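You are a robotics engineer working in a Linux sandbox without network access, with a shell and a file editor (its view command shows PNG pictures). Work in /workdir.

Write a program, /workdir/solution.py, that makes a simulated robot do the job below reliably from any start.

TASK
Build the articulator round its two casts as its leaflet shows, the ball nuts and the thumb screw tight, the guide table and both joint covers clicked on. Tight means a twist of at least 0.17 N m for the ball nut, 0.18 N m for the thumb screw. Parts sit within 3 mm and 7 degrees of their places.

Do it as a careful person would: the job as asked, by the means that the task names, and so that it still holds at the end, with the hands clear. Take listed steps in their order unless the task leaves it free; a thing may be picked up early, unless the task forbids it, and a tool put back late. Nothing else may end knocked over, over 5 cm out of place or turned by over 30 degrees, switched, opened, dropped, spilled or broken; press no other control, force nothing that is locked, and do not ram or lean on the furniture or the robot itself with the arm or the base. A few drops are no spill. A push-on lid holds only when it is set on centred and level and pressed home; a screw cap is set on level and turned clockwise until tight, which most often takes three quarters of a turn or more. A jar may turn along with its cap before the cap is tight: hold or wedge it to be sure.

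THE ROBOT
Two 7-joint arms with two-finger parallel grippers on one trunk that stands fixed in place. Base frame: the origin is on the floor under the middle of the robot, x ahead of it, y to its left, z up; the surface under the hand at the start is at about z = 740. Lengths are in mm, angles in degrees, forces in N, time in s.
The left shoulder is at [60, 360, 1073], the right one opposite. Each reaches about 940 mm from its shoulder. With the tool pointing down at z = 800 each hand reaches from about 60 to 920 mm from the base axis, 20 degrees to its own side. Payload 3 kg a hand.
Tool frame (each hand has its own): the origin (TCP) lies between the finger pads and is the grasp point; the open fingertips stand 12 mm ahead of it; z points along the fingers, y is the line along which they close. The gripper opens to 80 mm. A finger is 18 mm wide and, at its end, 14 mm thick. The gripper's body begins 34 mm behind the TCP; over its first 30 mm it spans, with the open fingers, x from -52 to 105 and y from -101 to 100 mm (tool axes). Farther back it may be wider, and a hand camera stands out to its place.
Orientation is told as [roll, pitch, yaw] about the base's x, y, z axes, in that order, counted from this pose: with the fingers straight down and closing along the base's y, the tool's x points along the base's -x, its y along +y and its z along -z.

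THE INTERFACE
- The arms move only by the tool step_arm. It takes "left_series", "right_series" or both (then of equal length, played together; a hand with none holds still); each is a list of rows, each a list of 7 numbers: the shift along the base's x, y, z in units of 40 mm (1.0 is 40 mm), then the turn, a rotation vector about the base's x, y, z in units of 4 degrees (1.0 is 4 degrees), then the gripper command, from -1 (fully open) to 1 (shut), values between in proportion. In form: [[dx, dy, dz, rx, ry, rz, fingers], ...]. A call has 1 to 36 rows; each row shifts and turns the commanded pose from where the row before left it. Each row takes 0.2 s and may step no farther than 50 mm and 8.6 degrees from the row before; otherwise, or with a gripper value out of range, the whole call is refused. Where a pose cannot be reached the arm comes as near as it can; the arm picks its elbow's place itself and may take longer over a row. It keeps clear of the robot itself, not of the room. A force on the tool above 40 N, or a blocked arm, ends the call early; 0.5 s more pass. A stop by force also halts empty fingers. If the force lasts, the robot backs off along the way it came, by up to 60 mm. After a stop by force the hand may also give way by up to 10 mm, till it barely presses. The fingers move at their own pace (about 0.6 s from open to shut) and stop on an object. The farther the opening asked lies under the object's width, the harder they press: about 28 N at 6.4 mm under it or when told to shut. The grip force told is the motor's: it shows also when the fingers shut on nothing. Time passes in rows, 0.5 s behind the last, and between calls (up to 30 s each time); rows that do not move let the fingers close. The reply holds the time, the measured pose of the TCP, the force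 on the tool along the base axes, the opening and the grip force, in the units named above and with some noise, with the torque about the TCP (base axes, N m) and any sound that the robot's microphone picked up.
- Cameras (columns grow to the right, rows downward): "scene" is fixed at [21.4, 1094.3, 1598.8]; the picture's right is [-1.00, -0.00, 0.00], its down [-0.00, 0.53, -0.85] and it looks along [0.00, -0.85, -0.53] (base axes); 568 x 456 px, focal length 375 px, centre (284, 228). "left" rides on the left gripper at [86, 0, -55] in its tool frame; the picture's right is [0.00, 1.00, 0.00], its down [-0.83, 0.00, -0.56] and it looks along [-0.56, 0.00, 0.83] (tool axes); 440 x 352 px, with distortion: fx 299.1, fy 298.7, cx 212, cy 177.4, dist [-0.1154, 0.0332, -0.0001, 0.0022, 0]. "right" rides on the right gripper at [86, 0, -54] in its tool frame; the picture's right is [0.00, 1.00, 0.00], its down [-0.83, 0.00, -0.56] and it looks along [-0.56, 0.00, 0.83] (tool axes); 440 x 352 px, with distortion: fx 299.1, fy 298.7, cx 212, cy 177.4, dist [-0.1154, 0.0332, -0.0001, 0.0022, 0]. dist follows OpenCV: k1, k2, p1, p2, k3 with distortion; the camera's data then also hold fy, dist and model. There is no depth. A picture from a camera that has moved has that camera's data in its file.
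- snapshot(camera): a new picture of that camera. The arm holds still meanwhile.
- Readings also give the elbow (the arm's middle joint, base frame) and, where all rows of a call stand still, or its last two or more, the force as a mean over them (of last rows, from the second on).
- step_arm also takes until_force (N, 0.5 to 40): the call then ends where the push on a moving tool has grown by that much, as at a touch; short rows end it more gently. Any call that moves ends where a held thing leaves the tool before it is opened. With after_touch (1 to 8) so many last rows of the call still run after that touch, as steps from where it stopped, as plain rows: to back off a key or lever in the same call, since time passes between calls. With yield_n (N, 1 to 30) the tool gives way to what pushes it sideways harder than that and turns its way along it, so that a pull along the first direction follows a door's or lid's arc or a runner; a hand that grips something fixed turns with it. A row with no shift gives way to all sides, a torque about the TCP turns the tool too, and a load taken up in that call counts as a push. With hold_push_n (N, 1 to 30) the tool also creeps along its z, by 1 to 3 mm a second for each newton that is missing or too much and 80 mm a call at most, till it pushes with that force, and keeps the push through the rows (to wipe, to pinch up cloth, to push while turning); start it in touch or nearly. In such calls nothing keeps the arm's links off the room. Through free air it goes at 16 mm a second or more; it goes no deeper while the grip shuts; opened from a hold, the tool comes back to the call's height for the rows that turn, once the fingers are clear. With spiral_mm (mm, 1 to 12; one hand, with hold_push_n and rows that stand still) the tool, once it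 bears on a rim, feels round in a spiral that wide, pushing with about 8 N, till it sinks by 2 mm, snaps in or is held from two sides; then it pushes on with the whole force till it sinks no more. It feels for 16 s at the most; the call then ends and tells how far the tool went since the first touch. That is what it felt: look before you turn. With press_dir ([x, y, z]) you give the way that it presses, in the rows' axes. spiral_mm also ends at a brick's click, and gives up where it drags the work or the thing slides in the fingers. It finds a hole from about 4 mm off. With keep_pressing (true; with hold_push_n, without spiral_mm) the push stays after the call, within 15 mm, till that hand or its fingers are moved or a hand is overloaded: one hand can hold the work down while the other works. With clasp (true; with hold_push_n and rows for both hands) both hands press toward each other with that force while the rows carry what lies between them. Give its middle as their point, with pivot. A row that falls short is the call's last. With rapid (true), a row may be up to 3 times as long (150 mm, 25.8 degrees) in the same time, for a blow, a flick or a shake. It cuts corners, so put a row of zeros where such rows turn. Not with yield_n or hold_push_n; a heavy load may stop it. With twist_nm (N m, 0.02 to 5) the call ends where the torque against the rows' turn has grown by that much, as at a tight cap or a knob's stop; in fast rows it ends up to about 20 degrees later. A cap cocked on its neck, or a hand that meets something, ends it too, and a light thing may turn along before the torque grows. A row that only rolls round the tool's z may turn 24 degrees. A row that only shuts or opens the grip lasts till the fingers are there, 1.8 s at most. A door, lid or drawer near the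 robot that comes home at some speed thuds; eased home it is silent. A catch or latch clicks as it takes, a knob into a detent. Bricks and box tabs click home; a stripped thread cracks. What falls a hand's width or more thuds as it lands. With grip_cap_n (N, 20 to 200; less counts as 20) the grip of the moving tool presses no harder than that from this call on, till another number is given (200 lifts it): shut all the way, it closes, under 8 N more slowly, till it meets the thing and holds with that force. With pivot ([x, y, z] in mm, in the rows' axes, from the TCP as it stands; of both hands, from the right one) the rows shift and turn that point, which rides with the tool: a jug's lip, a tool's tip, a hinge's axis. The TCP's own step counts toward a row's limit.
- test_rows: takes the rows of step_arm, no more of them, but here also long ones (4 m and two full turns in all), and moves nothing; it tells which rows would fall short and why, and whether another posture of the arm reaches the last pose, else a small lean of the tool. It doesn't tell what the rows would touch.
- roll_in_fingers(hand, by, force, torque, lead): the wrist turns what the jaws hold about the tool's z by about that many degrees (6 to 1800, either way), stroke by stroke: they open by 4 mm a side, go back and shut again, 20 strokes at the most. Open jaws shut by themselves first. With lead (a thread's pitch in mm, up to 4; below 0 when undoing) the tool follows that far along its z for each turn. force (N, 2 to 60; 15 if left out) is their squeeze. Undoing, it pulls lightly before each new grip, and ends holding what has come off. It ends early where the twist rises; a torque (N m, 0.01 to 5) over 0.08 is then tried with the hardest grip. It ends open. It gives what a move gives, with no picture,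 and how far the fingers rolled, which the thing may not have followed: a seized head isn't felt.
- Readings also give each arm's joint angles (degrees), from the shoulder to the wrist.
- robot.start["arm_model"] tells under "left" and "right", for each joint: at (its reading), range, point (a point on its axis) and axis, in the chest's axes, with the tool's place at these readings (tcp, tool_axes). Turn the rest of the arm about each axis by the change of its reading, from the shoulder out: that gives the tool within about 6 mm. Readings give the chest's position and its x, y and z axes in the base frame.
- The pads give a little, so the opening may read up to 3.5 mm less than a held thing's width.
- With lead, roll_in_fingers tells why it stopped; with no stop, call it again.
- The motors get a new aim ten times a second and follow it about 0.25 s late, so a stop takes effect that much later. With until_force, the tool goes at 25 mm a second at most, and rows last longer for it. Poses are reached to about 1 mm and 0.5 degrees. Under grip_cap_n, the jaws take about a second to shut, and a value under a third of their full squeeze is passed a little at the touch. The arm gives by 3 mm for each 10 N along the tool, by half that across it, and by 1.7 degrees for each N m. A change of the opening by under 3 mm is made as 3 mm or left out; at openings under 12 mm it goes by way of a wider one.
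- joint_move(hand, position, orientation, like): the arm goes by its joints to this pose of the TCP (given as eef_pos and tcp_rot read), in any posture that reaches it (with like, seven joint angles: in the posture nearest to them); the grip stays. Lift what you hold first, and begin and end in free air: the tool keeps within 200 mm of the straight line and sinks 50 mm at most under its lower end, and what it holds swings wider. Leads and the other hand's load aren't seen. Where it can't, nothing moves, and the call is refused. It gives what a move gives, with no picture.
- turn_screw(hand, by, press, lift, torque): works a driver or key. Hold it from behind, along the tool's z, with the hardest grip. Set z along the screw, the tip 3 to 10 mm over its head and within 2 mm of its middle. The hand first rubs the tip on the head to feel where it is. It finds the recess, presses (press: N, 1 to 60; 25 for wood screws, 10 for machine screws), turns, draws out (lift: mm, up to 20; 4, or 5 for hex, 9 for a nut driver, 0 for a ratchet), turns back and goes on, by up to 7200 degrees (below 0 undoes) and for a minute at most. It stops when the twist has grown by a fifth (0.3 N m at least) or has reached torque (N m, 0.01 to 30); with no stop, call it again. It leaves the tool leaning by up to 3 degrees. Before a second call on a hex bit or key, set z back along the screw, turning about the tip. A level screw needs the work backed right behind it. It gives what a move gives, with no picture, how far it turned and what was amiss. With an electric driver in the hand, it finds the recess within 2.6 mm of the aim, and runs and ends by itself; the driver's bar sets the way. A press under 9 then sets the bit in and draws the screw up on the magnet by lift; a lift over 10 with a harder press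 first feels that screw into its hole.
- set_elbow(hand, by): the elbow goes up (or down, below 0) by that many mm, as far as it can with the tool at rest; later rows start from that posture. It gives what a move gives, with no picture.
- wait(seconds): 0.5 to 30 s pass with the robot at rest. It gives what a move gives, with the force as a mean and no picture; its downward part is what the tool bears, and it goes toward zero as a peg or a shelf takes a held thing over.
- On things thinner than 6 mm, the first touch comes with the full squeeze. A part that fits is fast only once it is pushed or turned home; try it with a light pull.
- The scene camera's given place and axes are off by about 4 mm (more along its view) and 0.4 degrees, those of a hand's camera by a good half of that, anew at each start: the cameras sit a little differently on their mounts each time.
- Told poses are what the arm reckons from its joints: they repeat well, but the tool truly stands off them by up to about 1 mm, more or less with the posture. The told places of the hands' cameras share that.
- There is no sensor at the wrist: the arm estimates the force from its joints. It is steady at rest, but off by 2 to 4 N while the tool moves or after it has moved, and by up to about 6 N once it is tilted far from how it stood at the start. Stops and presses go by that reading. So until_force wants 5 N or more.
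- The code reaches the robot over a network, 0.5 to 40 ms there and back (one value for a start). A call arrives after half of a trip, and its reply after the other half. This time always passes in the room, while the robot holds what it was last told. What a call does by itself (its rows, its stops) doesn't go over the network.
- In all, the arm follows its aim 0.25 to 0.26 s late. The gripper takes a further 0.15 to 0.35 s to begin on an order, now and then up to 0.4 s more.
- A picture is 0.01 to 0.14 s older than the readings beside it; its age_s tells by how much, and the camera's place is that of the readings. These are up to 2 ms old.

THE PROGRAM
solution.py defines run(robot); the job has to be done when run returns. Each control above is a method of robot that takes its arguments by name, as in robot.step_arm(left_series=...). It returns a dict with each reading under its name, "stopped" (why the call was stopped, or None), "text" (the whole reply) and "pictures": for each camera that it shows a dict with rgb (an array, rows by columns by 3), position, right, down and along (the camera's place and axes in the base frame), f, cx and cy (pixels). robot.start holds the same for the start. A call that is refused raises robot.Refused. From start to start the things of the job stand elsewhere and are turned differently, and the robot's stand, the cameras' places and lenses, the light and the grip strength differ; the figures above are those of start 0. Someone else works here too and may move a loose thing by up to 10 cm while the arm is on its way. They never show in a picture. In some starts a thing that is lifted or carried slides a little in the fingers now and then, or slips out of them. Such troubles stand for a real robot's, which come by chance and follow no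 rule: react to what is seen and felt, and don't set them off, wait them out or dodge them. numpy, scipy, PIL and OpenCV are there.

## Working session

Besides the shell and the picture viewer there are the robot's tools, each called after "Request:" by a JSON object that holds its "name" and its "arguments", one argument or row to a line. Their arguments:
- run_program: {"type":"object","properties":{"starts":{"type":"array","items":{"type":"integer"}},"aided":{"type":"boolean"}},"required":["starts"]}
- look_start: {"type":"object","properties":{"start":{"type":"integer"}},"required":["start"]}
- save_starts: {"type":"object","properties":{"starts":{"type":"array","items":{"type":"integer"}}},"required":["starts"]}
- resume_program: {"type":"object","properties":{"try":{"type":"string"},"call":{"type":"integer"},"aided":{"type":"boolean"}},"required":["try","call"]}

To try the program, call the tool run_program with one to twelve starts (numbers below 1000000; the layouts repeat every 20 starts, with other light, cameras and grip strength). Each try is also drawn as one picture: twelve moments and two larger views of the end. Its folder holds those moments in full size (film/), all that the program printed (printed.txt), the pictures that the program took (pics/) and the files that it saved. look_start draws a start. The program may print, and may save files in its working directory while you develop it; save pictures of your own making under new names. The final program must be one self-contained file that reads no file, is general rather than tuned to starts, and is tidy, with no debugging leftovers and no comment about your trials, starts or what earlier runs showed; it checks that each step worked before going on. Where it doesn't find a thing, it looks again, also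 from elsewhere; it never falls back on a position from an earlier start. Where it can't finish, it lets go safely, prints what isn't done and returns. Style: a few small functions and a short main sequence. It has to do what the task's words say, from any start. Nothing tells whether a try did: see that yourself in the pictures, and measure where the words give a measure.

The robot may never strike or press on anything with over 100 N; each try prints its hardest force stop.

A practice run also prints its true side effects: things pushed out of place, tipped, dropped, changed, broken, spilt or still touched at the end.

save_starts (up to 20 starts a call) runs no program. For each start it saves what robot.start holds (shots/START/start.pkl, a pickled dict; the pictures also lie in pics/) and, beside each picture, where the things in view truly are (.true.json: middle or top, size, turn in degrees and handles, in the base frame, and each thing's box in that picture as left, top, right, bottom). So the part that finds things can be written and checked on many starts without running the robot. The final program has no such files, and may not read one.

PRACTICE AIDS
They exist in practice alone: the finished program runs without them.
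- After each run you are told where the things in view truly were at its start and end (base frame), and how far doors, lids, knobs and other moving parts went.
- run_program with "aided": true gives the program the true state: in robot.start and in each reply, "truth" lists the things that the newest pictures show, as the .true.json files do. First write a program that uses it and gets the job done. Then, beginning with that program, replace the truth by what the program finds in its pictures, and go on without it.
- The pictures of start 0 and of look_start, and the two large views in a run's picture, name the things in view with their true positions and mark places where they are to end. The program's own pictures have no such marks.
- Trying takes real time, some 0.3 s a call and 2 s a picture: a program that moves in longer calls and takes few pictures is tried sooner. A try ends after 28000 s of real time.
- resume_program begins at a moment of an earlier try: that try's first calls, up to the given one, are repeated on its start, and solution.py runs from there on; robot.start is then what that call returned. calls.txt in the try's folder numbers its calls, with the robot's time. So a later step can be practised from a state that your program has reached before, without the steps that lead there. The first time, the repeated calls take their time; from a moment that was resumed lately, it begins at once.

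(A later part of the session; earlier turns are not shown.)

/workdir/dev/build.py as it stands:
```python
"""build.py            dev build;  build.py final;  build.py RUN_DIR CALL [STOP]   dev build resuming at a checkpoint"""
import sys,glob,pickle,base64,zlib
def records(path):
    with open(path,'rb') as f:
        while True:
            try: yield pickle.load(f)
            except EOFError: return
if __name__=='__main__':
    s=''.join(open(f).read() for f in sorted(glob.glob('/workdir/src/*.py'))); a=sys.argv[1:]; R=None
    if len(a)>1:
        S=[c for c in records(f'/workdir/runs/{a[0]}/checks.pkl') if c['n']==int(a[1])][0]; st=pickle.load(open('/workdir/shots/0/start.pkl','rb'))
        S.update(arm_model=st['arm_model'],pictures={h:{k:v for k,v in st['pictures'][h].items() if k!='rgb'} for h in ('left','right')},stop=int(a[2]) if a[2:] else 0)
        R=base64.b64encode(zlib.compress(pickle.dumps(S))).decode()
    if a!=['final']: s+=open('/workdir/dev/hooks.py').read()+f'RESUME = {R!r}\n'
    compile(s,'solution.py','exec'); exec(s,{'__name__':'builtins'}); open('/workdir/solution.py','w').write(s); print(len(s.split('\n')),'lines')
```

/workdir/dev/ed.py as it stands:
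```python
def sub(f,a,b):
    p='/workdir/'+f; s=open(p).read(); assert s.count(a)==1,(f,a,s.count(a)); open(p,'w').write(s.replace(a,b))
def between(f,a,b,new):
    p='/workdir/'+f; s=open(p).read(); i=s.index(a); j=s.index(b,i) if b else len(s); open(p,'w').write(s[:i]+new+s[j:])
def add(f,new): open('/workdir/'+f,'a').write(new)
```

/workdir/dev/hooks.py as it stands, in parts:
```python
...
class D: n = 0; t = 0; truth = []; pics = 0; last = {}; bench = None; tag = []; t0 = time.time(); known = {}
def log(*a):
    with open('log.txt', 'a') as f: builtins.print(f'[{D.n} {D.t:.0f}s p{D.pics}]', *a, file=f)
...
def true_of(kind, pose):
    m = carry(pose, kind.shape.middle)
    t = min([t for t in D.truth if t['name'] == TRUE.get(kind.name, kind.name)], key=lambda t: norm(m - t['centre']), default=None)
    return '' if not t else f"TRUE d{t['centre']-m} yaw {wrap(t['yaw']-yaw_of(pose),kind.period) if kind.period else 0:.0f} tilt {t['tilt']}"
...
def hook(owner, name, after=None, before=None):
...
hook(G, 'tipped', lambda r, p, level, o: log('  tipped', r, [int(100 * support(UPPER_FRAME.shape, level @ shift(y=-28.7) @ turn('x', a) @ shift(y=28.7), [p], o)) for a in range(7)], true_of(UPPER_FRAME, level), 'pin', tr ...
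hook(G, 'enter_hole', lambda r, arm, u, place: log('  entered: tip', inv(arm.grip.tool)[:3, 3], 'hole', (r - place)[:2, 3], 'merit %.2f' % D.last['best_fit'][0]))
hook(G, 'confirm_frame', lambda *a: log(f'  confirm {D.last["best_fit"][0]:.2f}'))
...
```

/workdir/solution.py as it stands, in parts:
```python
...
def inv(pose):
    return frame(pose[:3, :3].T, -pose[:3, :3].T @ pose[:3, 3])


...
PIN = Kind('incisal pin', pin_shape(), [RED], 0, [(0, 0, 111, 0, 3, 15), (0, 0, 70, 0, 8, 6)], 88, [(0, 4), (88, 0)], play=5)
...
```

```bash
cd /workdir; for f in runs/03[5-9]_*/log.txt runs/04[0-5]_*/log.txt; do grep -B4 -E "^\[[^]]*\] !! [A-Z][a-z]+( [a-z]+)?: it does not come to rest" $f | grep -E "regard|!!" | sed "s|^|${f:5:12} |" | cut -c1-175; done; echo; echo adopted then down:; for f in runs/04[05]_*/log.txt runs/03[78]_*/log.txt; do grep -A4 ADOPTED $f | grep -E "ADOPTED|down \[" | sed 's/^\[[^]]*\]//' | awk '/ADOPTED/{a=$0} /down/{if(a) print a " ||" $0; a=""}' | sed 's/regard//; s/ADOPTED//; s/ F \[.*//' | cut -c1-165; done | head -40
```

```text
035_start131 [213 440s p82]   regard 0.39 was 0.30 d [ 0.7 -0.  -1.1] [ 0.   0.2 -0. ]  w 55.2 TRUE d[-0.6 -0.2  0.8] yaw 22 tilt 0
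035_start131 [228 469s p82] !! Upper cast: it does not come to rest in its place.
035_start137 [324 740s p115]   regard 0.62 was 0.59 d [-0.2  0.  -0.2] [ 0. -0. -0.]  w 17.3 TRUE d[ 0.4 -0.1  0.2] yaw 0 tilt 180
035_start137 [339 764s p115] !! Pillar: it does not come to rest in its place.
035_start139 [151 291s p54]   regard 0.68 was 0.65 d [ 0.5 -0.  -0.6] [-0.   0.8  0. ]  w 56.7 TRUE d[-0.2 -1.6 -0.3] yaw -0 tilt 0
035_start139 [166 319s p54] !! Red plate: it does not come to rest in its place.
035_start139 [194 366s p65]   regard 0.66 was 0.54 d [ 0.9 -0.2 -1. ] [-0.   0.6 -0. ]  w 57.0 TRUE d[-0.4 -1.7 -0.5] yaw 1 tilt 1
035_start139 [209 394s p65] !! Red plate: it does not come to rest in its place.
035_start139 [237 441s p76]   regard 0.66 was 0.48 d [ 1.3 -0.3 -1.4] [-0.   0.7 -0. ]  w 56.7 TRUE d[-1.1 -2.   0.5] yaw 0 tilt 0
035_start139 [252 469s p76] !! Red plate: it does not come to rest in its place.
035_start139 [300 556s p94]   regard 0.66 was 0.54 d [ 1.1 -0.2 -1.1] [ 0.   0.8 -0. ]  w 56.7 TRUE d[-0.5 -1.6 -0.2] yaw 1 tilt 0
035_start139 [315 584s p94] !! Red plate: it does not come to rest in its place.
036_start134 [113 228s p42]   regard 0.20 was 0.20 d [ 0.7 -0.1 -0.7] [-0.  -8.9 -0. ]  w 62.6 TRUE d[ 7.4  0.5 -1.6] yaw 1 tilt 3
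036_start134 [128 258s p42] !! Lower cast: it does not come to rest in its place.
036_start148 [210 429s p78]   regard 0.52 was 0.40 d [ 0.6 -0.5  3.7] [ 0.  -0.1 -0. ] ADOPTED w 21.4 TRUE d[-0.2 -5.3 -2.6] yaw -1 tilt 1
036_start148 [225 458s p78] !! Crossbar: it does not come to rest in its place.
036_start155 [197 391s p74]   regard 0.38 was 0.26 d [-2.  -0.2  1.7] [-0.   0.1 -0. ] ADOPTED w 21.4 TRUE d[ 1.  -9.   0.3] yaw 0 tilt 0
036_start155 [212 420s p74] !! Crossbar: it does not come to rest in its place.
038_start201 [122 248s p48]   regard 0.42 was 0.28 d [ 1.2 -0.4 -1.4] [-0. -0. -0.] ADOPTED w 55.1 TRUE d[-1.8 -1.3  0.7] yaw -103 tilt 0
038_start201 [137 276s p48] !! Upper cast: it does not come to rest in its place.
040_start205 [265 548s p97]   regard 0.51 was 0.46 d [-1.3  0.1  0.8] [ 0.  -0.6  0. ]  w 21.6 TRUE d[ 2.7 -2.2 -0.2] yaw 0 tilt 0
040_start205 [280 577s p97] !! Crossbar: it does not come to rest in its place.
040_start207 [552 972s p169]   regard 0.63 was 0.62 d [ 0.  -0.  -0.1] [-0. -0. -0.]  w 14.1 TRUE d[-0.2  1.4  0.6] yaw 0 tilt 2
040_start207 [567 1000s p169] !! Incisal pin: it does not come to rest in its place.
040_start209 [500 824s p155]   regard 0.34 was 0.33 d [ 0.  -0.  -0.2] [-0. -0. -0.]  w 14.4 TRUE d[ 1.5 -0.3  0.3] yaw 0 tilt 2
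040_start209 [507 839s p155] !! Incisal pin: it does not come to rest in its place.
040_start211 [467 737s p143]   regard 0.39 was 0.15 d [ 0.1 -0.3  3.5] [0.  1.6 0. ] ADOPTED w 40.3 TRUE d[ 3.9 -0.3 -3.1] yaw -0 tilt 3
040_start211 [482 765s p143] !! Upper frame: it does not come to rest in its place.
045_start223 [478 802s p146]   regard 0.43 was 0.14 d [ 0.7 -0.1  4.6] [0.  2.8 0. ] ADOPTED w 40.0 TRUE d[ 6.4 -0.9 -2.1] yaw -1 tilt 3
045_start223 [493 831s p146] !! Upper frame: it does not come to rest in its place.
045_start235 [249 511s p89]   regard 0.64 was 0.62 d [-0.   0.   0.1] [-0.  0.  0.]  w 24.0 TRUE d[-0.2  2.  -2.8] yaw 0 tilt 5
045_start235 [264 539s p89] !! Ball nut: it does not come to rest in its place.

adopted then down:
    0.49 was 0.38 d [ 0.8  0.4 -1.1] [-0.  -0.3  0. ]  w 55.3 TRUE d[ 0.4 -0.4  0.3] yaw 0 tilt 0 ||   down [0.1 0.8 0.7]
    0.47 was 0.36 d [ 0.7 -0.  -1. ] [ 0.  -0.7 -0. ]  w 55.5 TRUE d[0.  0.4 0.5] yaw -1 tilt 0 ||   down [-0.1 -0.4  0.5]
    0.58 was 0.45 d [-0.2 -0.3  1.1] [0.  0.3 0. ]  w 41.1 TRUE d[-0.1  0.3  0.9] yaw 0 tilt 0 ||   down [ 0.6  0.5 -0.9]
    0.50 was 0.30 d [-0.  -0.  -1.7] [ 0. -0.  0.]  w 4.4 TRUE d[ 0.7 -0.3 -1.2] yaw 0 tilt 90 ||   down [1.  0.1 0.3]
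    0.56 was 0.39 d [-0.  -0.  -0.6] [ 0. -0. -0.]  w 24.3 TRUE d[-0.6  0.1  1.1] yaw 0 tilt 0 ||   down [-0.2  0.5  0.9]
    0.35 was 0.16 d [ 0.  -0.  -0.7] [-0. -0. -0.]  w 14.6 TRUE d[ 1.5 -0.1  0.6] yaw 0 tilt 1 ||   down [-0.1  0.4  1. ]
    0.53 was 0.18 d [-1.1 -0.   1.6] [ 0.  -8.3 -0. ]  w 40.3 TRUE d[ 0.1  4.6 -1.2] yaw 0 tilt 8 ||   down [ 1.   0.3 -1. ]
    0.51 was 0.11 d [-0.  -0.   2.5] [-0.  0. -0.]  w 24.0 TRUE d[-0.2  0.1 -2.6] yaw 0 tilt 0 ||   down [-0.1 -0.2 -0.2]
    0.66 was 0.35 d [-0.  -0.  -0.7] [ 0. -0. -0.]  w 24.3 TRUE d[-0.5  1.1  0.7] yaw 0 tilt 0 ||   down [0.8 0.1 0.4]
    0.56 was 0.08 d [-0. -0.  5.] [-0. -0. -0.]  w 22.5 TRUE d[ 0.1  0.3 -4.3] yaw 0 tilt 1 ||   down [ 0.4 -1.2 -0.3]
    0.58 was 0.45 d [ 0.  -0.  -1.2] [0. 0. 0.]  w 4.3 TRUE d[-0.7  1.1 -0.2] yaw 0 tilt 176 ||   down [ 0.3 -0.5  2.1]
    0.67 was 0.50 d [ 0.3 -0.   0.2] [ 0.  -3.4 -0. ]  w 16.2 TRUE d[1.8 0.8 2. ] yaw -0 tilt 4 ||   down [ 1.3 -0.1 -0.7]
    0.48 was 0.33 d [-1.4 -0.4  1.4] [ 0.  -0.3  0. ]  w 40.9 TRUE d[ 2.6 -0.8  0.1] yaw 0 tilt 0 ||   down [ 0.   0.7 -1.1]
    0.37 was 0.20 d [ 0.  -0.   0.6] [-0. -0. -0.]  w 13.9 TRUE d[ 1.9 -0.2 -0.2] yaw 0 tilt 1 ||   down [ 0.8 -0.4 -0.1]
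    0.45 was 0.34 d [ 0.6 -0.3 -0.9] [ 0.  -0.5 -0. ]  w 55.4 TRUE d[-0.4 -0.4  0.4] yaw 1 tilt 0 ||   down [-0.1  0.2  0.3]
    0.61 was 0.15 d [ 0.4 -0.   3.9] [ 0.  -0.1 -0. ]  w 56.7 TRUE d[-0.7 -0.3 -4.3] yaw 1 tilt 0 ||   down [-0.5 -0.4  0.5]
    0.61 was 0.14 d [-0.  -0.   6.8] [-0.  -1.2  0. ]  w 58.0 TRUE d[ 0.8 -0.5 -6.2] yaw -1 tilt 1 ||   down [ 0.3  0.  -0.2]
    0.63 was 0.12 d [ 0.4 -0.1  1. ] [ 0.   1.1 -0. ]  w 56.3 TRUE d[ 0.5 -0.1 -1. ] yaw 3 tilt 0 ||   down [-0.3  0.3  0.7]
    0.61 was 0.09 d [-6.5  0.  -0. ] [-0.  -8.6  0. ]  w 40.0 TRUE d[ 4.1 -6.7  0.6] yaw -0 tilt 8 ||   down [-0.   0.8 -0.9]
    0.43 was 0.34 d [-0.  -0.   1.8] [ 0. -0.  0.]  w 4.5 TRUE d[ 0.6  1.3 -0.2] yaw 0 tilt 90 ||   down [ 0.  -0.8 -0.5]
    0.52 was 0.32 d [-0.  -0.  -0.7] [ 0.  0. -0.]  w 23.9 TRUE d[-193.1   19.5 -130.5] yaw 0 tilt 0 ||   down [ 0.2  0.  -1. ]
    0.48 was 0.37 d [-0.7  0.3  0.8] [-0.  -0.2  0. ]  w 41.2 TRUE d[-0.   0.5 -0.8] yaw -0 tilt 0 ||   down [ 0.3  0.6 -0.2]
    0.29 was 0.17 d [-0.5 -0.1  1.2] [ 0.  -1.3  0. ]  w 55.4 TRUE d[ 0.8 -2.5  0. ] yaw 1 tilt 4 ||   down [1.5 0.4 1.8]
    0.51 was 0.19 d [-0.   0.   4.6] [0. 0. 0.]  w 24.0 TRUE d[ -5.3 108.6 -14.9] yaw 0 tilt 0 ||   down [ 0.1  0.8 -0.8]
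    0.50 was 0.36 d [ 0.9  0.5 -1.2] [-0.   0.1  0. ]  w 55.3 TRUE d[-1.  -0.6  0.4] yaw 0 tilt 0 ||   down [ 0.5 -0.   0.8]
    0.65 was 0.45 d [-0.  -0.   0.7] [-0. -0. -0.]  w 23.8 TRUE d[-0.9  1.3 -2.7] yaw 0 tilt 1 ||   down [0.7 0.3 2. ]
    0.38 was 0.26 d [ 0.  0. -1.] [-0. -0.  0.]  w 4.4 TRUE d[-0.1 -1.9 -1.7] yaw 0 tilt 90 ||   down [-0.3 -0.4 -1.1]
    0.31 was 0.21 d [ 5.1 -0.3  0. ] [ 0.  -1.5  0. ]  w 55.3 TRUE d[ 1.1 -2.6  0.1] yaw 1 tilt 4 ||   down [ 0.5 -0.4 -0.3]
    0.42 was 0.28 d [ 2.  -0.2  0.8] [-0.   0.8 -0. ]  w 21.4 TRUE d[ 0.2 -0.3 -1.3] yaw -1 tilt 2 ||   down [-0.1  0.3 -1.5]
    0.47 was 0.30 d [ 0.  -0.   1.2] [-0. -0. -0.]  w 14.1 TRUE d[-0.  -0.2 -1.2] yaw 0 tilt 1 ||   down [ 0.5 -0.5  0.6]
    0.40 was 0.31 d [-0.  -0.  -1.1] [ 0. -0.  0.]  w 4.4 TRUE d[ 0.6 -0.3 -0.8] yaw 0 tilt 90 ||   down [-0.5  0.2  0. ]
    0.44 was 0.36 d [0.2 0.2 1.7] [ 0.  -0.2  0. ]  w 21.6 TRUE d[ 0.7 -0.6 -0.1] yaw -0 tilt 0 ||   down [ 0.4  0.6 -2.4]
    0.60 was 0.37 d [-0.  -0.  -0.6] [-0. -0.  0.]  w 22.7 TRUE d[0.2 0.  0.7] yaw 0 tilt 1 ||   down [ 0.2 -0.3  0.4]
    0.64 was 0.50 d [ 0.6 -0.2 -1. ] [ 0.  -0.2 -0. ]  w 65.2 TRUE d[-0.4  0.2 -0.2] yaw 0 tilt 0 ||   down [ 0.  -0.1  1.1]
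    0.47 was 0.29 d [-0.   0.   0.8] [0. 0. 0.]  w 26.6 TRUE d[-0.5 -1.  -1.1] yaw 0 tilt 4 ||   down [0.7 0.3 0.1]
    0.49 was 0.14 d [-0.  0.  5.] [ 0. -0. -0.]  w 23.8 TRUE d[-0.2 -0.6 -4.6] yaw 0 tilt 0 ||   down [-0.2 -0.  -0.2]
    0.56 was 0.41 d [ 0.6 -0.1 -0.9] [ 0.  -0.6  0. ]  w 55.5 TRUE d[-0.6  0.8  0.5] yaw -0 tilt 0 ||   down [0.7 0.1 0.4]
    0.40 was 0.27 d [-0.   0.  -0.5] [ 0. -0.  0.]  w 28.8 TRUE d[ 0.5 -0.7  9.7] yaw 0 tilt 180 ||   down [-0.1  0.2 -1.6]
    0.46 was 0.30 d [-0.   0.  -0.7] [-0.  0. -0.]  w 28.5 TRUE d[ 0.2 -0.7  0.3] yaw 0 tilt 0 ||   down [ 0.8 -0.2  0.5]
    0.42 was 0.32 d [-0.4 -0.   1.7] [ 0.  -0.1 -0. ]  w 21.9 TRUE d[ 0.2 -1.5  0.5] yaw -0 tilt 0 ||   down [-0.5  0.3 -1.8]
```

```bash
cd /workdir && cp solution.py old/solution_v10_final.py && python3 - <<'E'
exec(open('/workdir/dev/ed.py').read())
sub('dev/hooks.py',""", 'merit %.2f' % D.last['best_fit'][0]))""",")); hook(G, 'sight_pin', lambda r, arm, p: log('  sighted tip', (inv(p.tool) @ r)[:3, 3], true_of(PIN, r)))")
E
python3 dev/build.py && cp -r src old/src_v11
```

```text
2000 lines
```

Request:
{"name": "run_program", "arguments": {
  "starts": [233,247,312,313,314,315,316,317,318,319,225,228],
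  "aided": true
}}

```text
start 233: the program ran to its end; ended at 1356 s after 723 calls; force stops 0; side effects: none; picture: runs/048_start233/film.png
truly, at the start (base frame, mm): lower articulator frame middle [672.0, 4.0, 791.0], turned -85.0 degrees; articulator pillar middle [822.0, -150.0, 799.0], turned -90.0 degrees; articulator pillar middle [822.0, -200.0, 799.0], turned -90.0 degrees; articulator crossbar middle [776.0, 194.0, 745.0], turned -89.0 degrees; lower mounting plate middle [595.0, -172.0, 747.0], turned -87.0 degrees; mounted lower cast middle [681.0, -140.0, 757.0], turned -95.0 degrees; wax bite record middle [822.0, -58.0, 744.0], turned -93.0 degrees; mounted upper cast middle [682.0, -229.0, 759.0], turned -94.0 degrees; upper mounting plate middle [484.0, -173.0, 745.0], turned 84.0 degrees; upper articulator frame middle [603.0, 232.0, 745.0], turned -52.0 degrees; incisal pin middle [822.0, -249.0, 804.0], turned -90.0 degrees; ball nut middle [523.0, 24.0, 752.0], turned -116.0 degrees; ball nut middle [584.0, -241.0, 752.0], turned -102.0 degrees; incisal guide table middle [771.0, 195.0, 759.0], turned -57.0 degrees; thumb screw middle [782.0, -192.0, 758.0], turned -35.0 degrees; joint cover middle [823.0, 250.0, 747.0], turned -119.0 degrees
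truly, at the end (base frame, mm): lower articulator frame middle [662.0, 17.0, 791.0], turned -95.0 degrees; articulator pillar middle [734.0, 65.0, 790.0], turned -74.0 degrees; articulator pillar middle [724.0, -44.0, 790.0], turned -53.0 degrees; articulator crossbar middle [729.0, 10.0, 828.0], turned -95.0 degrees; lower mounting plate middle [670.0, 16.0, 764.0], turned -96.0 degrees; mounted lower cast middle [669.0, 16.0, 783.0], turned -96.0 degrees; wax bite record middle [668.0, 16.0, 801.0], turned -96.0 degrees; mounted upper cast middle [668.0, 15.0, 821.0], turned -96.0 degrees; upper mounting plate middle [669.0, 14.0, 840.0], turned 83.0 degrees; upper articulator frame middle [663.0, 16.0, 849.0], turned -95.0 degrees; incisal pin middle [598.0, 22.0, 827.0], turned -77.0 degrees; ball nut middle [724.0, -44.0, 845.0], turned -143.0 degrees; ball nut middle [734.0, 65.0, 845.0], turned -105.0 degrees; incisal guide table middle [598.0, 22.0, 758.0], turned -51.0 degrees; thumb screw middle [669.0, 14.0, 854.0], turned 17.0 degrees; joint cover middle [734.0, 65.0, 862.0], turned -163.0 degrees
Blue plate: it does not come to rest in its place.
The articulator is built.

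start 247: the program ran to its end; ended at 1250 s after 768 calls; force stops 0; side effects: none; picture: runs/048_start247/film.png
truly, at the start (base frame, mm): lower articulator frame middle [581.0, -40.0, 791.0], turned -88.0 degrees; articulator pillar middle [719.0, -206.0, 799.0], turned -91.0 degrees; articulator pillar middle [718.0, -256.0, 799.0], turned -91.0 degrees; articulator crossbar middle [671.0, 166.0, 745.0], turned -88.0 degrees; lower mounting plate middle [361.0, -41.0, 747.0], turned 118.0 degrees; mounted lower cast middle [501.0, -204.0, 757.0], turned 32.0 degrees; wax bite record middle [713.0, -131.0, 744.0], turned -84.0 degrees; mounted upper cast middle [408.0, -351.0, 759.0], turned -58.0 degrees; upper mounting plate middle [619.0, -213.0, 745.0], turned -137.0 degrees; upper articulator frame middle [551.0, 143.0, 745.0], turned -92.0 degrees; incisal pin middle [717.0, -304.0, 804.0], turned -91.0 degrees; ball nut middle [348.0, 178.0, 752.0], turned 3.0 degrees; ball nut middle [349.0, 87.0, 752.0], turned 176.0 degrees; incisal guide table middle [726.0, -103.0, 755.0], turned -41.0 degrees; thumb screw middle [583.0, 191.0, 758.0], turned 96.0 degrees; joint cover middle [479.0, 230.0, 747.0], turned -83.0 degrees
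truly, at the end (base frame, mm): lower articulator frame middle [582.0, -40.0, 791.0], turned -91.0 degrees; articulator pillar middle [650.0, 15.0, 790.0], turned -68.0 degrees; articulator pillar middle [648.0, -95.0, 790.0], turned -37.0 degrees; articulator crossbar middle [649.0, -40.0, 828.0], turned -91.0 degrees; lower mounting plate middle [589.0, -40.0, 764.0], turned 89.0 degrees; mounted lower cast middle [589.0, -40.0, 783.0], turned -91.0 degrees; wax bite record middle [588.0, -41.0, 801.0], turned -89.0 degrees; mounted upper cast middle [590.0, -41.0, 821.0], turned -89.0 degrees; upper mounting plate middle [590.0, -41.0, 840.0], turned -90.0 degrees; upper articulator frame middle [583.0, -40.0, 849.0], turned -91.0 degrees; incisal pin middle [517.0, -39.0, 827.0], turned -66.0 degrees; ball nut middle [650.0, 15.0, 845.0], turned -48.0 degrees; ball nut middle [649.0, -95.0, 845.0], turned 124.0 degrees; incisal guide table middle [517.0, -39.0, 758.0], turned -27.0 degrees; thumb screw middle [590.0, -41.0, 854.0], turned 10.0 degrees; joint cover middle [648.0, -96.0, 862.0], turned -103.0 degrees
Thumb screw: the thumb screw is not where it lay.
The articulator is built.

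start 312: the program ran to its end; ended at 1316 s after 811 calls; force stops 0; side effects: none; picture: runs/048_start312/film.png
truly, at the start (base frame, mm): lower articulator frame middle [572.0, -176.0, 791.0], turned -94.0 degrees; articulator pillar middle [701.0, -382.0, 799.0], turned -91.0 degrees; articulator pillar middle [700.0, -432.0, 799.0], turned -91.0 degrees; articulator crossbar middle [676.0, -11.0, 745.0], turned -87.0 degrees; lower mounting plate middle [498.0, -323.0, 747.0], turned -57.0 degrees; mounted lower cast middle [599.0, -313.0, 757.0], turned 91.0 degrees; wax bite record middle [727.0, -208.0, 744.0], turned -155.0 degrees; mounted upper cast middle [532.0, -459.0, 759.0], turned -10.0 degrees; upper mounting plate middle [358.0, -314.0, 745.0], turned -143.0 degrees; upper articulator frame middle [548.0, -10.0, 745.0], turned -90.0 degrees; incisal pin middle [699.0, -481.0, 804.0], turned -91.0 degrees; ball nut middle [406.0, 84.0, 752.0], turned 10.0 degrees; ball nut middle [689.0, -310.0, 752.0], turned 71.0 degrees; incisal guide table middle [690.0, 70.0, 749.0], turned 75.0 degrees; thumb screw middle [553.0, 143.0, 758.0], turned -175.0 degrees; joint cover middle [371.0, 10.0, 747.0], turned -132.0 degrees
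truly, at the end (base frame, mm): lower articulator frame middle [569.0, -173.0, 791.0], turned -98.0 degrees; articulator pillar middle [643.0, -128.0, 790.0], turned -64.0 degrees; articulator pillar middle [627.0, -237.0, 790.0], turned -54.0 degrees; articulator crossbar middle [635.0, -182.0, 828.0], turned -98.0 degrees; lower mounting plate middle [576.0, -174.0, 764.0], turned -99.0 degrees; mounted lower cast middle [576.0, -174.0, 783.0], turned -99.0 degrees; wax bite record middle [574.0, -175.0, 801.0], turned -99.0 degrees; mounted upper cast middle [575.0, -175.0, 821.0], turned -101.0 degrees; upper mounting plate middle [577.0, -175.0, 840.0], turned -101.0 degrees; upper articulator frame middle [570.0, -173.0, 849.0], turned -99.0 degrees; incisal pin middle [505.0, -163.0, 827.0], turned -53.0 degrees; ball nut middle [643.0, -128.0, 845.0], turned -55.0 degrees; ball nut middle [627.0, -237.0, 845.0], turned 36.0 degrees; incisal guide table middle [505.0, -163.0, 758.0], turned 29.0 degrees; thumb screw middle [577.0, -175.0, 854.0], turned -106.0 degrees; joint cover middle [644.0, -128.0, 862.0], turned 56.0 degrees
Red plate: it does not sit in its place.
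Crossbar: stopped in row 5 (right hand): the held thing left the tool; the commanded pose is now the measured one.
Joint cover: it has not clicked.
The articulator is built.

start 313: the program ran to its end; ended at 1194 s after 713 calls; force stops 0; side effects: none; picture: runs/048_start313/film.png
truly, at the start (base frame, mm): lower articulator frame middle [672.0, 4.0, 791.0], turned -85.0 degrees; articulator pillar middle [822.0, -150.0, 799.0], turned -90.0 degrees; articulator pillar middle [822.0, -200.0, 799.0], turned -90.0 degrees; articulator crossbar middle [776.0, 194.0, 745.0], turned -89.0 degrees; lower mounting plate middle [595.0, -172.0, 747.0], turned -87.0 degrees; mounted lower cast middle [681.0, -140.0, 757.0], turned -95.0 degrees; wax bite record middle [822.0, -58.0, 744.0], turned -93.0 degrees; mounted upper cast middle [682.0, -229.0, 759.0], turned -94.0 degrees; upper mounting plate middle [484.0, -173.0, 745.0], turned 84.0 degrees; upper articulator frame middle [603.0, 232.0, 745.0], turned -52.0 degrees; incisal pin middle [822.0, -249.0, 804.0], turned -90.0 degrees; ball nut middle [523.0, 24.0, 752.0], turned -116.0 degrees; ball nut middle [584.0, -241.0, 752.0], turned -102.0 degrees; incisal guide table middle [771.0, 195.0, 759.0], turned -57.0 degrees; thumb screw middle [782.0, -192.0, 758.0], turned -35.0 degrees; joint cover middle [823.0, 250.0, 747.0], turned -119.0 degrees
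truly, at the end (base frame, mm): lower articulator frame middle [671.0, 3.0, 791.0], turned -86.0 degrees; articulator pillar middle [741.0, -48.0, 790.0], turned -50.0 degrees; articulator crossbar middle [738.0, 7.0, 828.0], turned -86.0 degrees; upper mounting plate middle [677.0, 3.0, 840.0], turned 94.0 degrees; upper articulator frame middle [671.0, 3.0, 849.0], turned -87.0 degrees; ball nut middle [741.0, -47.0, 845.0], turned -149.0 degrees; thumb screw middle [677.0, 3.0, 854.0], turned 23.0 degrees; joint cover middle [741.0, -48.0, 862.0], turned -151.0 degrees; joint cover middle [734.0, 62.0, 862.0], turned 172.0 degrees; flask clamp base middle [650.0, -605.0, 771.0], turned -90.0 degrees; lower flask half middle [595.0, -453.0, 755.0], turned -90.0 degrees
The articulator is built.

start 314: the program ran to its end; ended at 1341 s after 783 calls; force stops 0; side effects: none; picture: runs/048_start314/film.png
truly, at the start (base frame, mm): lower articulator frame middle [668.0, -34.0, 791.0], turned -90.0 degrees; articulator pillar middle [837.0, -212.0, 799.0], turned -90.0 degrees; articulator pillar middle [837.0, -262.0, 799.0], turned -90.0 degrees; articulator crossbar middle [770.0, 145.0, 745.0], turned -90.0 degrees; lower mounting plate middle [516.0, -153.0, 747.0], turned 1.0 degrees; mounted lower cast middle [537.0, 51.0, 757.0], turned 96.0 degrees; wax bite record middle [657.0, -187.0, 744.0], turned -137.0 degrees; mounted upper cast middle [729.0, -292.0, 759.0], turned -78.0 degrees; upper mounting plate middle [489.0, -251.0, 745.0], turned 92.0 degrees; upper articulator frame middle [647.0, 185.0, 745.0], turned -92.0 degrees; incisal pin middle [838.0, -311.0, 804.0], turned -90.0 degrees; ball nut middle [844.0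, 202.0, 752.0], turned -32.0 degrees; ball nut middle [809.0, -70.0, 752.0], turned 55.0 degrees; incisal guide table middle [744.0, 109.0, 749.0], turned -44.0 degrees; thumb screw middle [720.0, 226.0, 764.0], turned 133.0 degrees; joint cover middle [811.0, 147.0, 747.0], turned 3.0 degrees
truly, at the end (base frame, mm): lower articulator frame middle [667.0, -31.0, 791.0], turned -93.0 degrees; articulator pillar middle [737.0, 20.0, 790.0], turned -60.0 degrees; articulator pillar middle [732.0, -89.0, 790.0], turned -45.0 degrees; articulator crossbar middle [734.0, -35.0, 828.0], turned -93.0 degrees; lower mounting plate middle [675.0, -32.0, 764.0], turned 87.0 degrees; mounted lower cast middle [674.0, -32.0, 783.0], turned -93.0 degrees; wax bite record middle [673.0, -32.0, 801.0], turned -93.0 degrees; mounted upper cast middle [674.0, -32.0, 821.0], turned -93.0 degrees; upper mounting plate middle [674.0, -32.0, 840.0], turned 85.0 degrees; upper articulator frame middle [668.0, -31.0, 849.0], turned -93.0 degrees; incisal pin middle [602.0, -27.0, 827.0], turned -73.0 degrees; ball nut middle [732.0, -89.0, 845.0], turned -130.0 degrees; ball nut middle [737.0, 20.0, 845.0], turned 85.0 degrees; incisal guide table middle [603.0, -28.0, 758.0], turned -34.0 degrees; thumb screw middle [674.0, -32.0, 854.0], turned -91.0 degrees; joint cover middle [737.0, 21.0, 862.0], turned -29.0 degrees
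Upper frame: it does not come to rest in its place.
The articulator is built.

start 315: the program ran to its end; ended at 1240 s after 721 calls; force stops 0; side effects: none; picture: runs/048_start315/film.png
truly, at the start (base frame, mm): lower articulator frame middle [643.0, -119.0, 791.0], turned -89.0 degrees; articulator pillar middle [759.0, -327.0, 799.0], turned -83.0 degrees; articulator pillar middle [765.0, -377.0, 799.0], turned -83.0 degrees; articulator crossbar middle [719.0, 68.0, 745.0], turned -92.0 degrees; mounted lower cast middle [669.0, -249.0, 757.0], turned 112.0 degrees; wax bite record middle [775.0, -227.0, 744.0], turned -83.0 degrees; mounted upper cast middle [643.0, -374.0, 759.0], turned 173.0 degrees; upper mounting plate middle [555.0, -354.0, 745.0], turned 90.0 degrees; upper articulator frame middle [603.0, 57.0, 745.0], turned -87.0 degrees; incisal pin middle [771.0, -425.0, 804.0], turned -83.0 degrees; ball nut middle [474.0, 110.0, 752.0], turned -162.0 degrees; ball nut middle [516.0, -63.0, 752.0], turned 3.0 degrees; incisal guide table middle [759.0, -139.0, 749.0], turned 177.0 degrees; thumb screw middle [469.0, -192.0, 758.0], turned -147.0 degrees; joint cover middle [485.0, -1.0, 747.0], turned 101.0 degrees; joint cover middle [790.0, 80.0, 747.0], turned 132.0 degrees
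truly, at the end (base frame, mm): lower articulator frame middle [645.0, -115.0, 791.0], turned -93.0 degrees; articulator pillar middle [709.0, -173.0, 790.0], turned -27.0 degrees; articulator pillar middle [715.0, -63.0, 790.0], turned -76.0 degrees; articulator crossbar middle [712.0, -119.0, 828.0], turned -93.0 degrees; lower mounting plate middle [653.0, -115.0, 764.0], turned -93.0 degrees; mounted lower cast middle [652.0, -115.0, 783.0], turned -93.0 degrees; wax bite record middle [652.0, -116.0, 801.0], turned -94.0 degrees; mounted upper cast middle [652.0, -116.0, 821.0], turned -94.0 degrees; upper mounting plate middle [653.0, -115.0, 840.0], turned 84.0 degrees; upper articulator frame middle [646.0, -114.0, 849.0], turned -93.0 degrees; incisal pin middle [580.0, -111.0, 827.0], turned -53.0 degrees; ball nut middle [715.0, -63.0, 845.0], turned -178.0 degrees; ball nut middle [710.0, -173.0, 845.0], turned -23.0 degrees; incisal guide table middle [581.0, -111.0, 758.0], turned -134.0 degrees; thumb screw middle [653.0, -115.0, 854.0], turned 179.0 degrees; joint cover middle [715.0, -63.0, 862.0], turned 113.0 degrees
The articulator is built.

start 316: the program ran to its end; ended at 1220 s after 735 calls; force stops 0; side effects: none; picture: runs/048_start316/film.png
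truly, at the start (base frame, mm): lower articulator frame middle [608.0, -165.0, 791.0], turned -89.0 degrees; articulator pillar middle [718.0, -387.0, 799.0], turned -91.0 degrees; articulator pillar middle [717.0, -437.0, 799.0], turned -91.0 degrees; articulator crossbar middle [670.0, -5.0, 745.0], turned -90.0 degrees; lower mounting plate middle [372.0, -296.0, 747.0], turned 125.0 degrees; mounted lower cast middle [562.0, -331.0, 757.0], turned -91.0 degrees; wax bite record middle [731.0, -311.0, 744.0], turned -89.0 degrees; mounted upper cast middle [393.0, -191.0, 759.0], turned 149.0 degrees; upper mounting plate middle [483.0, -447.0, 745.0], turned -23.0 degrees; upper articulator frame middle [548.0, -10.0, 745.0], turned -90.0 degrees; incisal pin middle [715.0, -486.0, 804.0], turned -91.0 degrees; ball nut middle [722.0, 45.0, 752.0], turned 15.0 degrees; ball nut middle [470.0, -226.0, 752.0], turned -99.0 degrees; incisal guide table middle [658.0, -333.0, 749.0], turned 133.0 degrees; thumb screw middle [631.0, -450.0, 758.0], turned -51.0 degrees; joint cover middle [384.0, 8.0, 747.0], turned 138.0 degrees
truly, at the end (base frame, mm): lower articulator frame middle [608.0, -163.0, 791.0], turned -91.0 degrees; articulator pillar middle [677.0, -109.0, 790.0], turned -72.0 degrees; articulator pillar middle [675.0, -219.0, 790.0], turned -40.0 degrees; articulator crossbar middle [676.0, -164.0, 828.0], turned -91.0 degrees; lower mounting plate middle [616.0, -163.0, 764.0], turned 88.0 degrees; mounted lower cast middle [616.0, -163.0, 783.0], turned -92.0 degrees; wax bite record middle [614.0, -162.0, 801.0], turned -93.0 degrees; mounted upper cast middle [614.0, -163.0, 821.0], turned -92.0 degrees; upper mounting plate middle [615.0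, -163.0, 840.0], turned 86.0 degrees; upper articulator frame middle [609.0, -163.0, 849.0], turned -91.0 degrees; incisal pin middle [543.0, -162.0, 827.0], turned -53.0 degrees; ball nut middle [675.0, -219.0, 845.0], turned 49.0 degrees; ball nut middle [676.0, -109.0, 845.0], turned 16.0 degrees; incisal guide table middle [544.0, -162.0, 758.0], turned 89.0 degrees; thumb screw middle [615.0, -163.0, 854.0], turned 22.0 degrees; joint cover middle [676.0, -109.0, 862.0], turned 149.0 degrees
Ball nut: stopped in row 4 (right hand): the held thing left the tool; the commanded pose is now the measured one.
The articulator is built.

start 317: the program ran to its end; ended at 1329 s after 808 calls; force stops 0; side effects: none; picture: runs/048_start317/film.png
truly, at the start (base frame, mm): lower articulator frame middle [628.0, -142.0, 791.0], turned -72.0 degrees; articulator pillar middle [764.0, -323.0, 799.0], turned -84.0 degrees; articulator pillar middle [769.0, -373.0, 799.0], turned -84.0 degrees; articulator crossbar middle [720.0, 45.0, 745.0], turned -90.0 degrees; lower mounting plate middle [656.0, -314.0, 747.0], turned 139.0 degrees; mounted lower cast middle [470.0, -170.0, 757.0], turned 94.0 degrees; wax bite record middle [777.0, -230.0, 744.0], turned -89.0 degrees; mounted upper cast middle [353.0, -275.0, 759.0], turned -161.0 degrees; upper mounting plate middle [518.0, -311.0, 745.0], turned -71.0 degrees; upper articulator frame middle [594.0, 69.0, 745.0], turned -79.0 degrees; incisal pin middle [774.0, -421.0, 804.0], turned -84.0 degrees; ball nut middle [497.0, -79.0, 752.0], turned -11.0 degrees; incisal guide table middle [773.0, 93.0, 749.0], turned 155.0 degrees; thumb screw middle [458.0, -67.0, 758.0], turned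 -93.0 degrees; joint cover middle [776.0, -138.0, 747.0], turned -72.0 degrees; numbered cast base middle [740.0, 240.0, 757.0], turned -90.0 degrees
truly, at the end (base frame, mm): lower articulator frame middle [629.0, -139.0, 791.0], turned -70.0 degrees; articulator pillar middle [674.0, -65.0, 790.0], turned -72.0 degrees; articulator crossbar middle [693.0, -116.0, 828.0], turned -70.0 degrees; lower mounting plate middle [637.0, -137.0, 764.0], turned 110.0 degrees; mounted lower cast middle [636.0, -137.0, 783.0], turned -70.0 degrees; wax bite record middle [635.0, -138.0, 801.0], turned -70.0 degrees; mounted upper cast middle [635.0, -137.0, 821.0], turned -70.0 degrees; upper mounting plate middle [636.0, -137.0, 840.0], turned -71.0 degrees; upper articulator frame middle [630.0, -139.0, 849.0], turned -70.0 degrees; incisal pin middle [568.0, -161.0, 827.0], turned -66.0 degrees; ball nut middle [674.0, -64.0, 845.0], turned 60.0 degrees; ball nut middle [712.0, -168.0, 845.0], turned -87.0 degrees; incisal guide table middle [569.0, -161.0, 758.0], turned 54.0 degrees; thumb screw middle [636.0, -137.0, 854.0], turned 118.0 degrees; joint cover middle [712.0, -168.0, 862.0], turned -15.0 degrees; joint cover middle [674.0, -65.0, 862.0], turned -58.0 degrees
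Pillar: stopped in row 4 (right hand): the held thing left the tool; the commanded pose is now the measured one.
Upper frame: the upper frame is not where it lay.
The articulator is built.

start 318: the program ran to its end; ended at 1140 s after 698 calls; force stops 0; side effects: none; picture: runs/048_start318/film.png
truly, at the start (base frame, mm): lower articulator frame middle [629.0, -159.0, 791.0], turned 94.0 degrees; articulator pillar middle [766.0, -309.0, 799.0], turned -84.0 degrees; articulator pillar middle [771.0, -359.0, 799.0], turned -84.0 degrees; articulator crossbar middle [710.0, 83.0, 745.0], turned -88.0 degrees; lower mounting plate middle [477.0, -302.0, 747.0], turned -154.0 degrees; mounted lower cast middle [677.0, -303.0, 757.0], turned 160.0 degrees; wax bite record middle [767.0, -195.0, 744.0], turned -100.0 degrees; mounted upper cast middle [651.0, -408.0, 759.0], turned 111.0 degrees; upper mounting plate middle [447.0, -413.0, 745.0], turned -139.0 degrees; upper articulator frame middle [575.0, 23.0, 745.0], turned 94.0 degrees; incisal pin middle [776.0, -407.0, 804.0], turned -84.0 degrees; ball nut middle [801.0, 82.0, 752.0], turned -90.0 degrees; ball nut middle [562.0, -269.0, 752.0], turned 175.0 degrees; incisal guide table middle [440.0, -71.0, 749.0], turned -64.0 degrees; thumb screw middle [576.0, 128.0, 758.0], turned -16.0 degrees; joint cover middle [493.0, -134.0, 747.0], turned -43.0 degrees
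truly, at the end (base frame, mm): lower articulator frame middle [627.0, -161.0, 791.0], turned 94.0 degrees; articulator pillar middle [563.0, -220.0, 790.0], turned -69.0 degrees; articulator pillar middle [556.0, -111.0, 790.0], turned -39.0 degrees; articulator crossbar middle [560.0, -166.0, 828.0], turned -86.0 degrees; lower mounting plate middle [620.0, -161.0, 764.0], turned -87.0 degrees; mounted lower cast middle [621.0, -161.0, 783.0], turned 93.0 degrees; wax bite record middle [621.0, -161.0, 801.0], turned 92.0 degrees; mounted upper cast middle [620.0, -161.0, 821.0], turned 91.0 degrees; upper mounting plate middle [619.0, -160.0, 840.0], turned -90.0 degrees; upper articulator frame middle [626.0, -161.0, 849.0], turned 93.0 degrees; incisal pin middle [691.0, -157.0, 827.0], turned -53.0 degrees; ball nut middle [563.0, -220.0, 845.0], turned -58.0 degrees; incisal guide table middle [691.0, -157.0, 758.0], turned -99.0 degrees; thumb screw middle [619.0, -160.0, 854.0], turned 119.0 degrees; joint cover middle [563.0, -220.0, 862.0], turned -122.0 degrees; joint cover middle [556.0, -110.0, 862.0], turned -93.0 degrees
The articulator is built.

start 319: the program ran to its end; ended at 1306 s after 739 calls; force stops 0; side effects: none; picture: runs/048_start319/film.png
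truly, at the start (base frame, mm): lower articulator frame middle [677.0, -121.0, 791.0], turned -88.0 degrees; articulator pillar middle [840.0, -344.0, 799.0], turned -88.0 degrees; articulator pillar middle [841.0, -394.0, 799.0], turned -88.0 degrees; articulator crossbar middle [773.0, 39.0, 745.0], turned -86.0 degrees; lower mounting plate middle [675.0, -265.0, 747.0], turned -11.0 degrees; mounted lower cast middle [516.0, -114.0, 757.0], turned -87.0 degrees; wax bite record middle [820.0, -248.0, 744.0], turned 168.0 degrees; mounted upper cast middle [641.0, -408.0, 759.0], turned 108.0 degrees; upper mounting plate middle [746.0, -377.0, 745.0], turned -37.0 degrees; upper articulator frame middle [648.0, 40.0, 745.0], turned -90.0 degrees; incisal pin middle [842.0, -443.0, 804.0], turned -88.0 degrees; ball nut middle [832.0, 110.0, 752.0], turned 77.0 degrees; ball nut middle [570.0, -237.0, 752.0], turned -99.0 degrees; incisal guide table middle [648.0, 50.0, 760.0], turned -27.0 degrees; thumb screw middle [870.0, -159.0, 758.0], turned -7.0 degrees; joint cover middle [452.0, 20.0, 747.0], turned -111.0 degrees
truly, at the end (base frame, mm): lower articulator frame middle [678.0, -118.0, 791.0], turned -93.0 degrees; articulator pillar middle [748.0, -66.0, 790.0], turned -98.0 degrees; articulator crossbar middle [746.0, -121.0, 828.0], turned -93.0 degrees; lower mounting plate middle [686.0, -118.0, 764.0], turned 87.0 degrees; mounted lower cast middle [686.0, -118.0, 783.0], turned -93.0 degrees; wax bite record middle [685.0, -118.0, 801.0], turned -94.0 degrees; mounted upper cast middle [685.0, -118.0, 821.0], turned -95.0 degrees; upper mounting plate middle [686.0, -119.0, 840.0], turned 85.0 degrees; upper articulator frame middle [679.0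, -118.0, 849.0], turned -93.0 degrees; incisal pin middle [614.0, -114.0, 827.0], turned -59.0 degrees; ball nut middle [743.0, -176.0, 845.0], turned -1.0 degrees; ball nut middle [748.0, -66.0, 845.0], turned -110.0 degrees; incisal guide table middle [614.0, -115.0, 758.0], turned -116.0 degrees; thumb screw middle [686.0, -119.0, 854.0], turned -52.0 degrees; joint cover middle [743.0, -176.0, 862.0], turned -150.0 degrees; joint cover middle [748.0, -66.0, 862.0], turned -39.0 degrees
Upper frame: the upper frame is not where it lay.
Upper frame: stopped in row 8 (right hand): the held thing left the tool; the commanded pose is now the measured one.
The articulator is built.

start 225: the program ran to its end; ended at 1126 s after 699 calls; force stops 0; side effects: none; picture: runs/048_start225/film.png
truly, at the start (base frame, mm): lower articulator frame middle [687.0, -75.0, 791.0], turned -89.0 degrees; articulator pillar middle [815.0, -268.0, 799.0], turned -97.0 degrees; articulator pillar middle [810.0, -318.0, 799.0], turned -97.0 degrees; articulator crossbar middle [770.0, 95.0, 745.0], turned -90.0 degrees; lower mounting plate middle [543.0, -188.0, 747.0], turned -47.0 degrees; mounted lower cast middle [706.0, -210.0, 757.0], turned 149.0 degrees; wax bite record middle [830.0, -175.0, 744.0], turned -168.0 degrees; mounted upper cast middle [695.0, -339.0, 759.0], turned -85.0 degrees; upper mounting plate middle [520.0, -304.0, 745.0], turned 105.0 degrees; upper articulator frame middle [652.0, 127.0, 745.0], turned -96.0 degrees; incisal pin middle [804.0, -366.0, 804.0], turned -97.0 degrees; ball nut middle [393.0, 18.0, 752.0], turned -53.0 degrees; ball nut middle [479.0, 26.0, 752.0], turned 101.0 degrees; incisal guide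 table middle [831.0, -103.0, 749.0], turned -139.0 degrees; thumb screw middle [833.0, 220.0, 758.0], turned 93.0 degrees; joint cover middle [401.0, 84.0, 747.0], turned 95.0 degrees
truly, at the end (base frame, mm): lower articulator frame middle [686.0, -72.0, 791.0], turned -92.0 degrees; articulator pillar middle [755.0, -19.0, 790.0], turned -72.0 degrees; lower mounting plate middle [694.0, -72.0, 764.0], turned -92.0 degrees; mounted lower cast middle [693.0, -72.0, 783.0], turned -91.0 degrees; wax bite record middle [693.0, -72.0, 801.0], turned -91.0 degrees; mounted upper cast middle [693.0, -72.0, 821.0], turned -92.0 degrees; upper articulator frame middle [687.0, -72.0, 849.0], turned -92.0 degrees; incisal pin middle [621.0, -70.0, 827.0], turned -72.0 degrees; incisal guide table middle [622.0, -70.0, 758.0], turned -138.0 degrees; thumb screw middle [694.0, -73.0, 854.0], turned -176.0 degrees; lower flask half middle [595.0, -553.0, 755.0], turned -90.0 degrees; flask clamp base middle [650.0, -705.0, 771.0], turned -90.0 degrees; bridge mould middle [595.0, -450.0, 753.0], turned -90.0 degrees; lower flask half middle [682.0, -553.0, 755.0], turned -90.0 degrees
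Blue plate: the blue plate is not where it lay.
The articulator is built.

start 228: the program ran to its end; ended at 1374 s after 800 calls; force stops 0; side effects: none; picture: runs/048_start228/film.png
truly, at the start (base frame, mm): lower articulator frame middle [578.0, 10.0, 791.0], turned -90.0 degrees; articulator pillar middle [725.0, -170.0, 799.0], turned -90.0 degrees; articulator pillar middle [725.0, -220.0, 799.0], turned -90.0 degrees; articulator crossbar middle [672.0, 225.0, 745.0], turned -91.0 degrees; lower mounting plate middle [393.0, -47.0, 747.0], turned -34.0 degrees; mounted lower cast middle [558.0, -120.0, 757.0], turned 99.0 degrees; wax bite record middle [714.0, -23.0, 744.0], turned -119.0 degrees; mounted upper cast middle [567.0, -260.0, 759.0], turned 17.0 degrees; upper mounting plate middle [447.0, -231.0, 745.0], turned -49.0 degrees; upper articulator frame middle [540.0, 238.0, 745.0], turned -76.0 degrees; incisal pin middle [725.0, -269.0, 804.0], turned -90.0 degrees; ball nut middle [703.0, -108.0, 752.0], turned -79.0 degrees; incisal guide table middle [631.0, 270.0, 749.0], turned -120.0 degrees; thumb screw middle [475.0, 281.0, 758.0], turned -10.0 degrees; joint cover middle [603.0, 115.0, 747.0], turned 109.0 degrees; pillar rack middle [725.0, -220.0, 763.0], turned -90.0 degrees
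truly, at the end (base frame, mm): lower articulator frame middle [580.0, 13.0, 791.0], turned -92.0 degrees; articulator pillar middle [649.0, 66.0, 790.0], turned -62.0 degrees; articulator pillar middle [646.0, -44.0, 790.0], turned -47.0 degrees; articulator crossbar middle [648.0, 11.0, 828.0], turned -92.0 degrees; lower mounting plate middle [587.0, 13.0, 764.0], turned -92.0 degrees; mounted lower cast middle [587.0, 13.0, 783.0], turned -92.0 degrees; wax bite record middle [587.0, 14.0, 801.0], turned -92.0 degrees; mounted upper cast middle [587.0, 14.0, 821.0], turned -91.0 degrees; upper mounting plate middle [588.0, 14.0, 840.0], turned -91.0 degrees; upper articulator frame middle [581.0, 13.0, 849.0], turned -92.0 degrees; incisal pin middle [515.0, 15.0, 827.0], turned -27.0 degrees; ball nut middle [649.0, 66.0, 845.0], turned 25.0 degrees; ball nut middle [646.0, -44.0, 845.0], turned -152.0 degrees; incisal guide table middle [515.0, 14.0, 758.0], turned -24.0 degrees; thumb screw middle [588.0, 14.0, 854.0], turned -128.0 degrees; joint cover middle [646.0, -44.0, 862.0], turned 122.0 degrees
Guide table: stopped in row 9 (left hand): the held thing left the tool; the commanded pose is now the measured one.
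Red plate: stopped in row 5 (right hand): the held thing left the tool; the commanded pose is now the measured one.
Thumb screw: the thumb screw is not where it lay.
The articulator is built.
```

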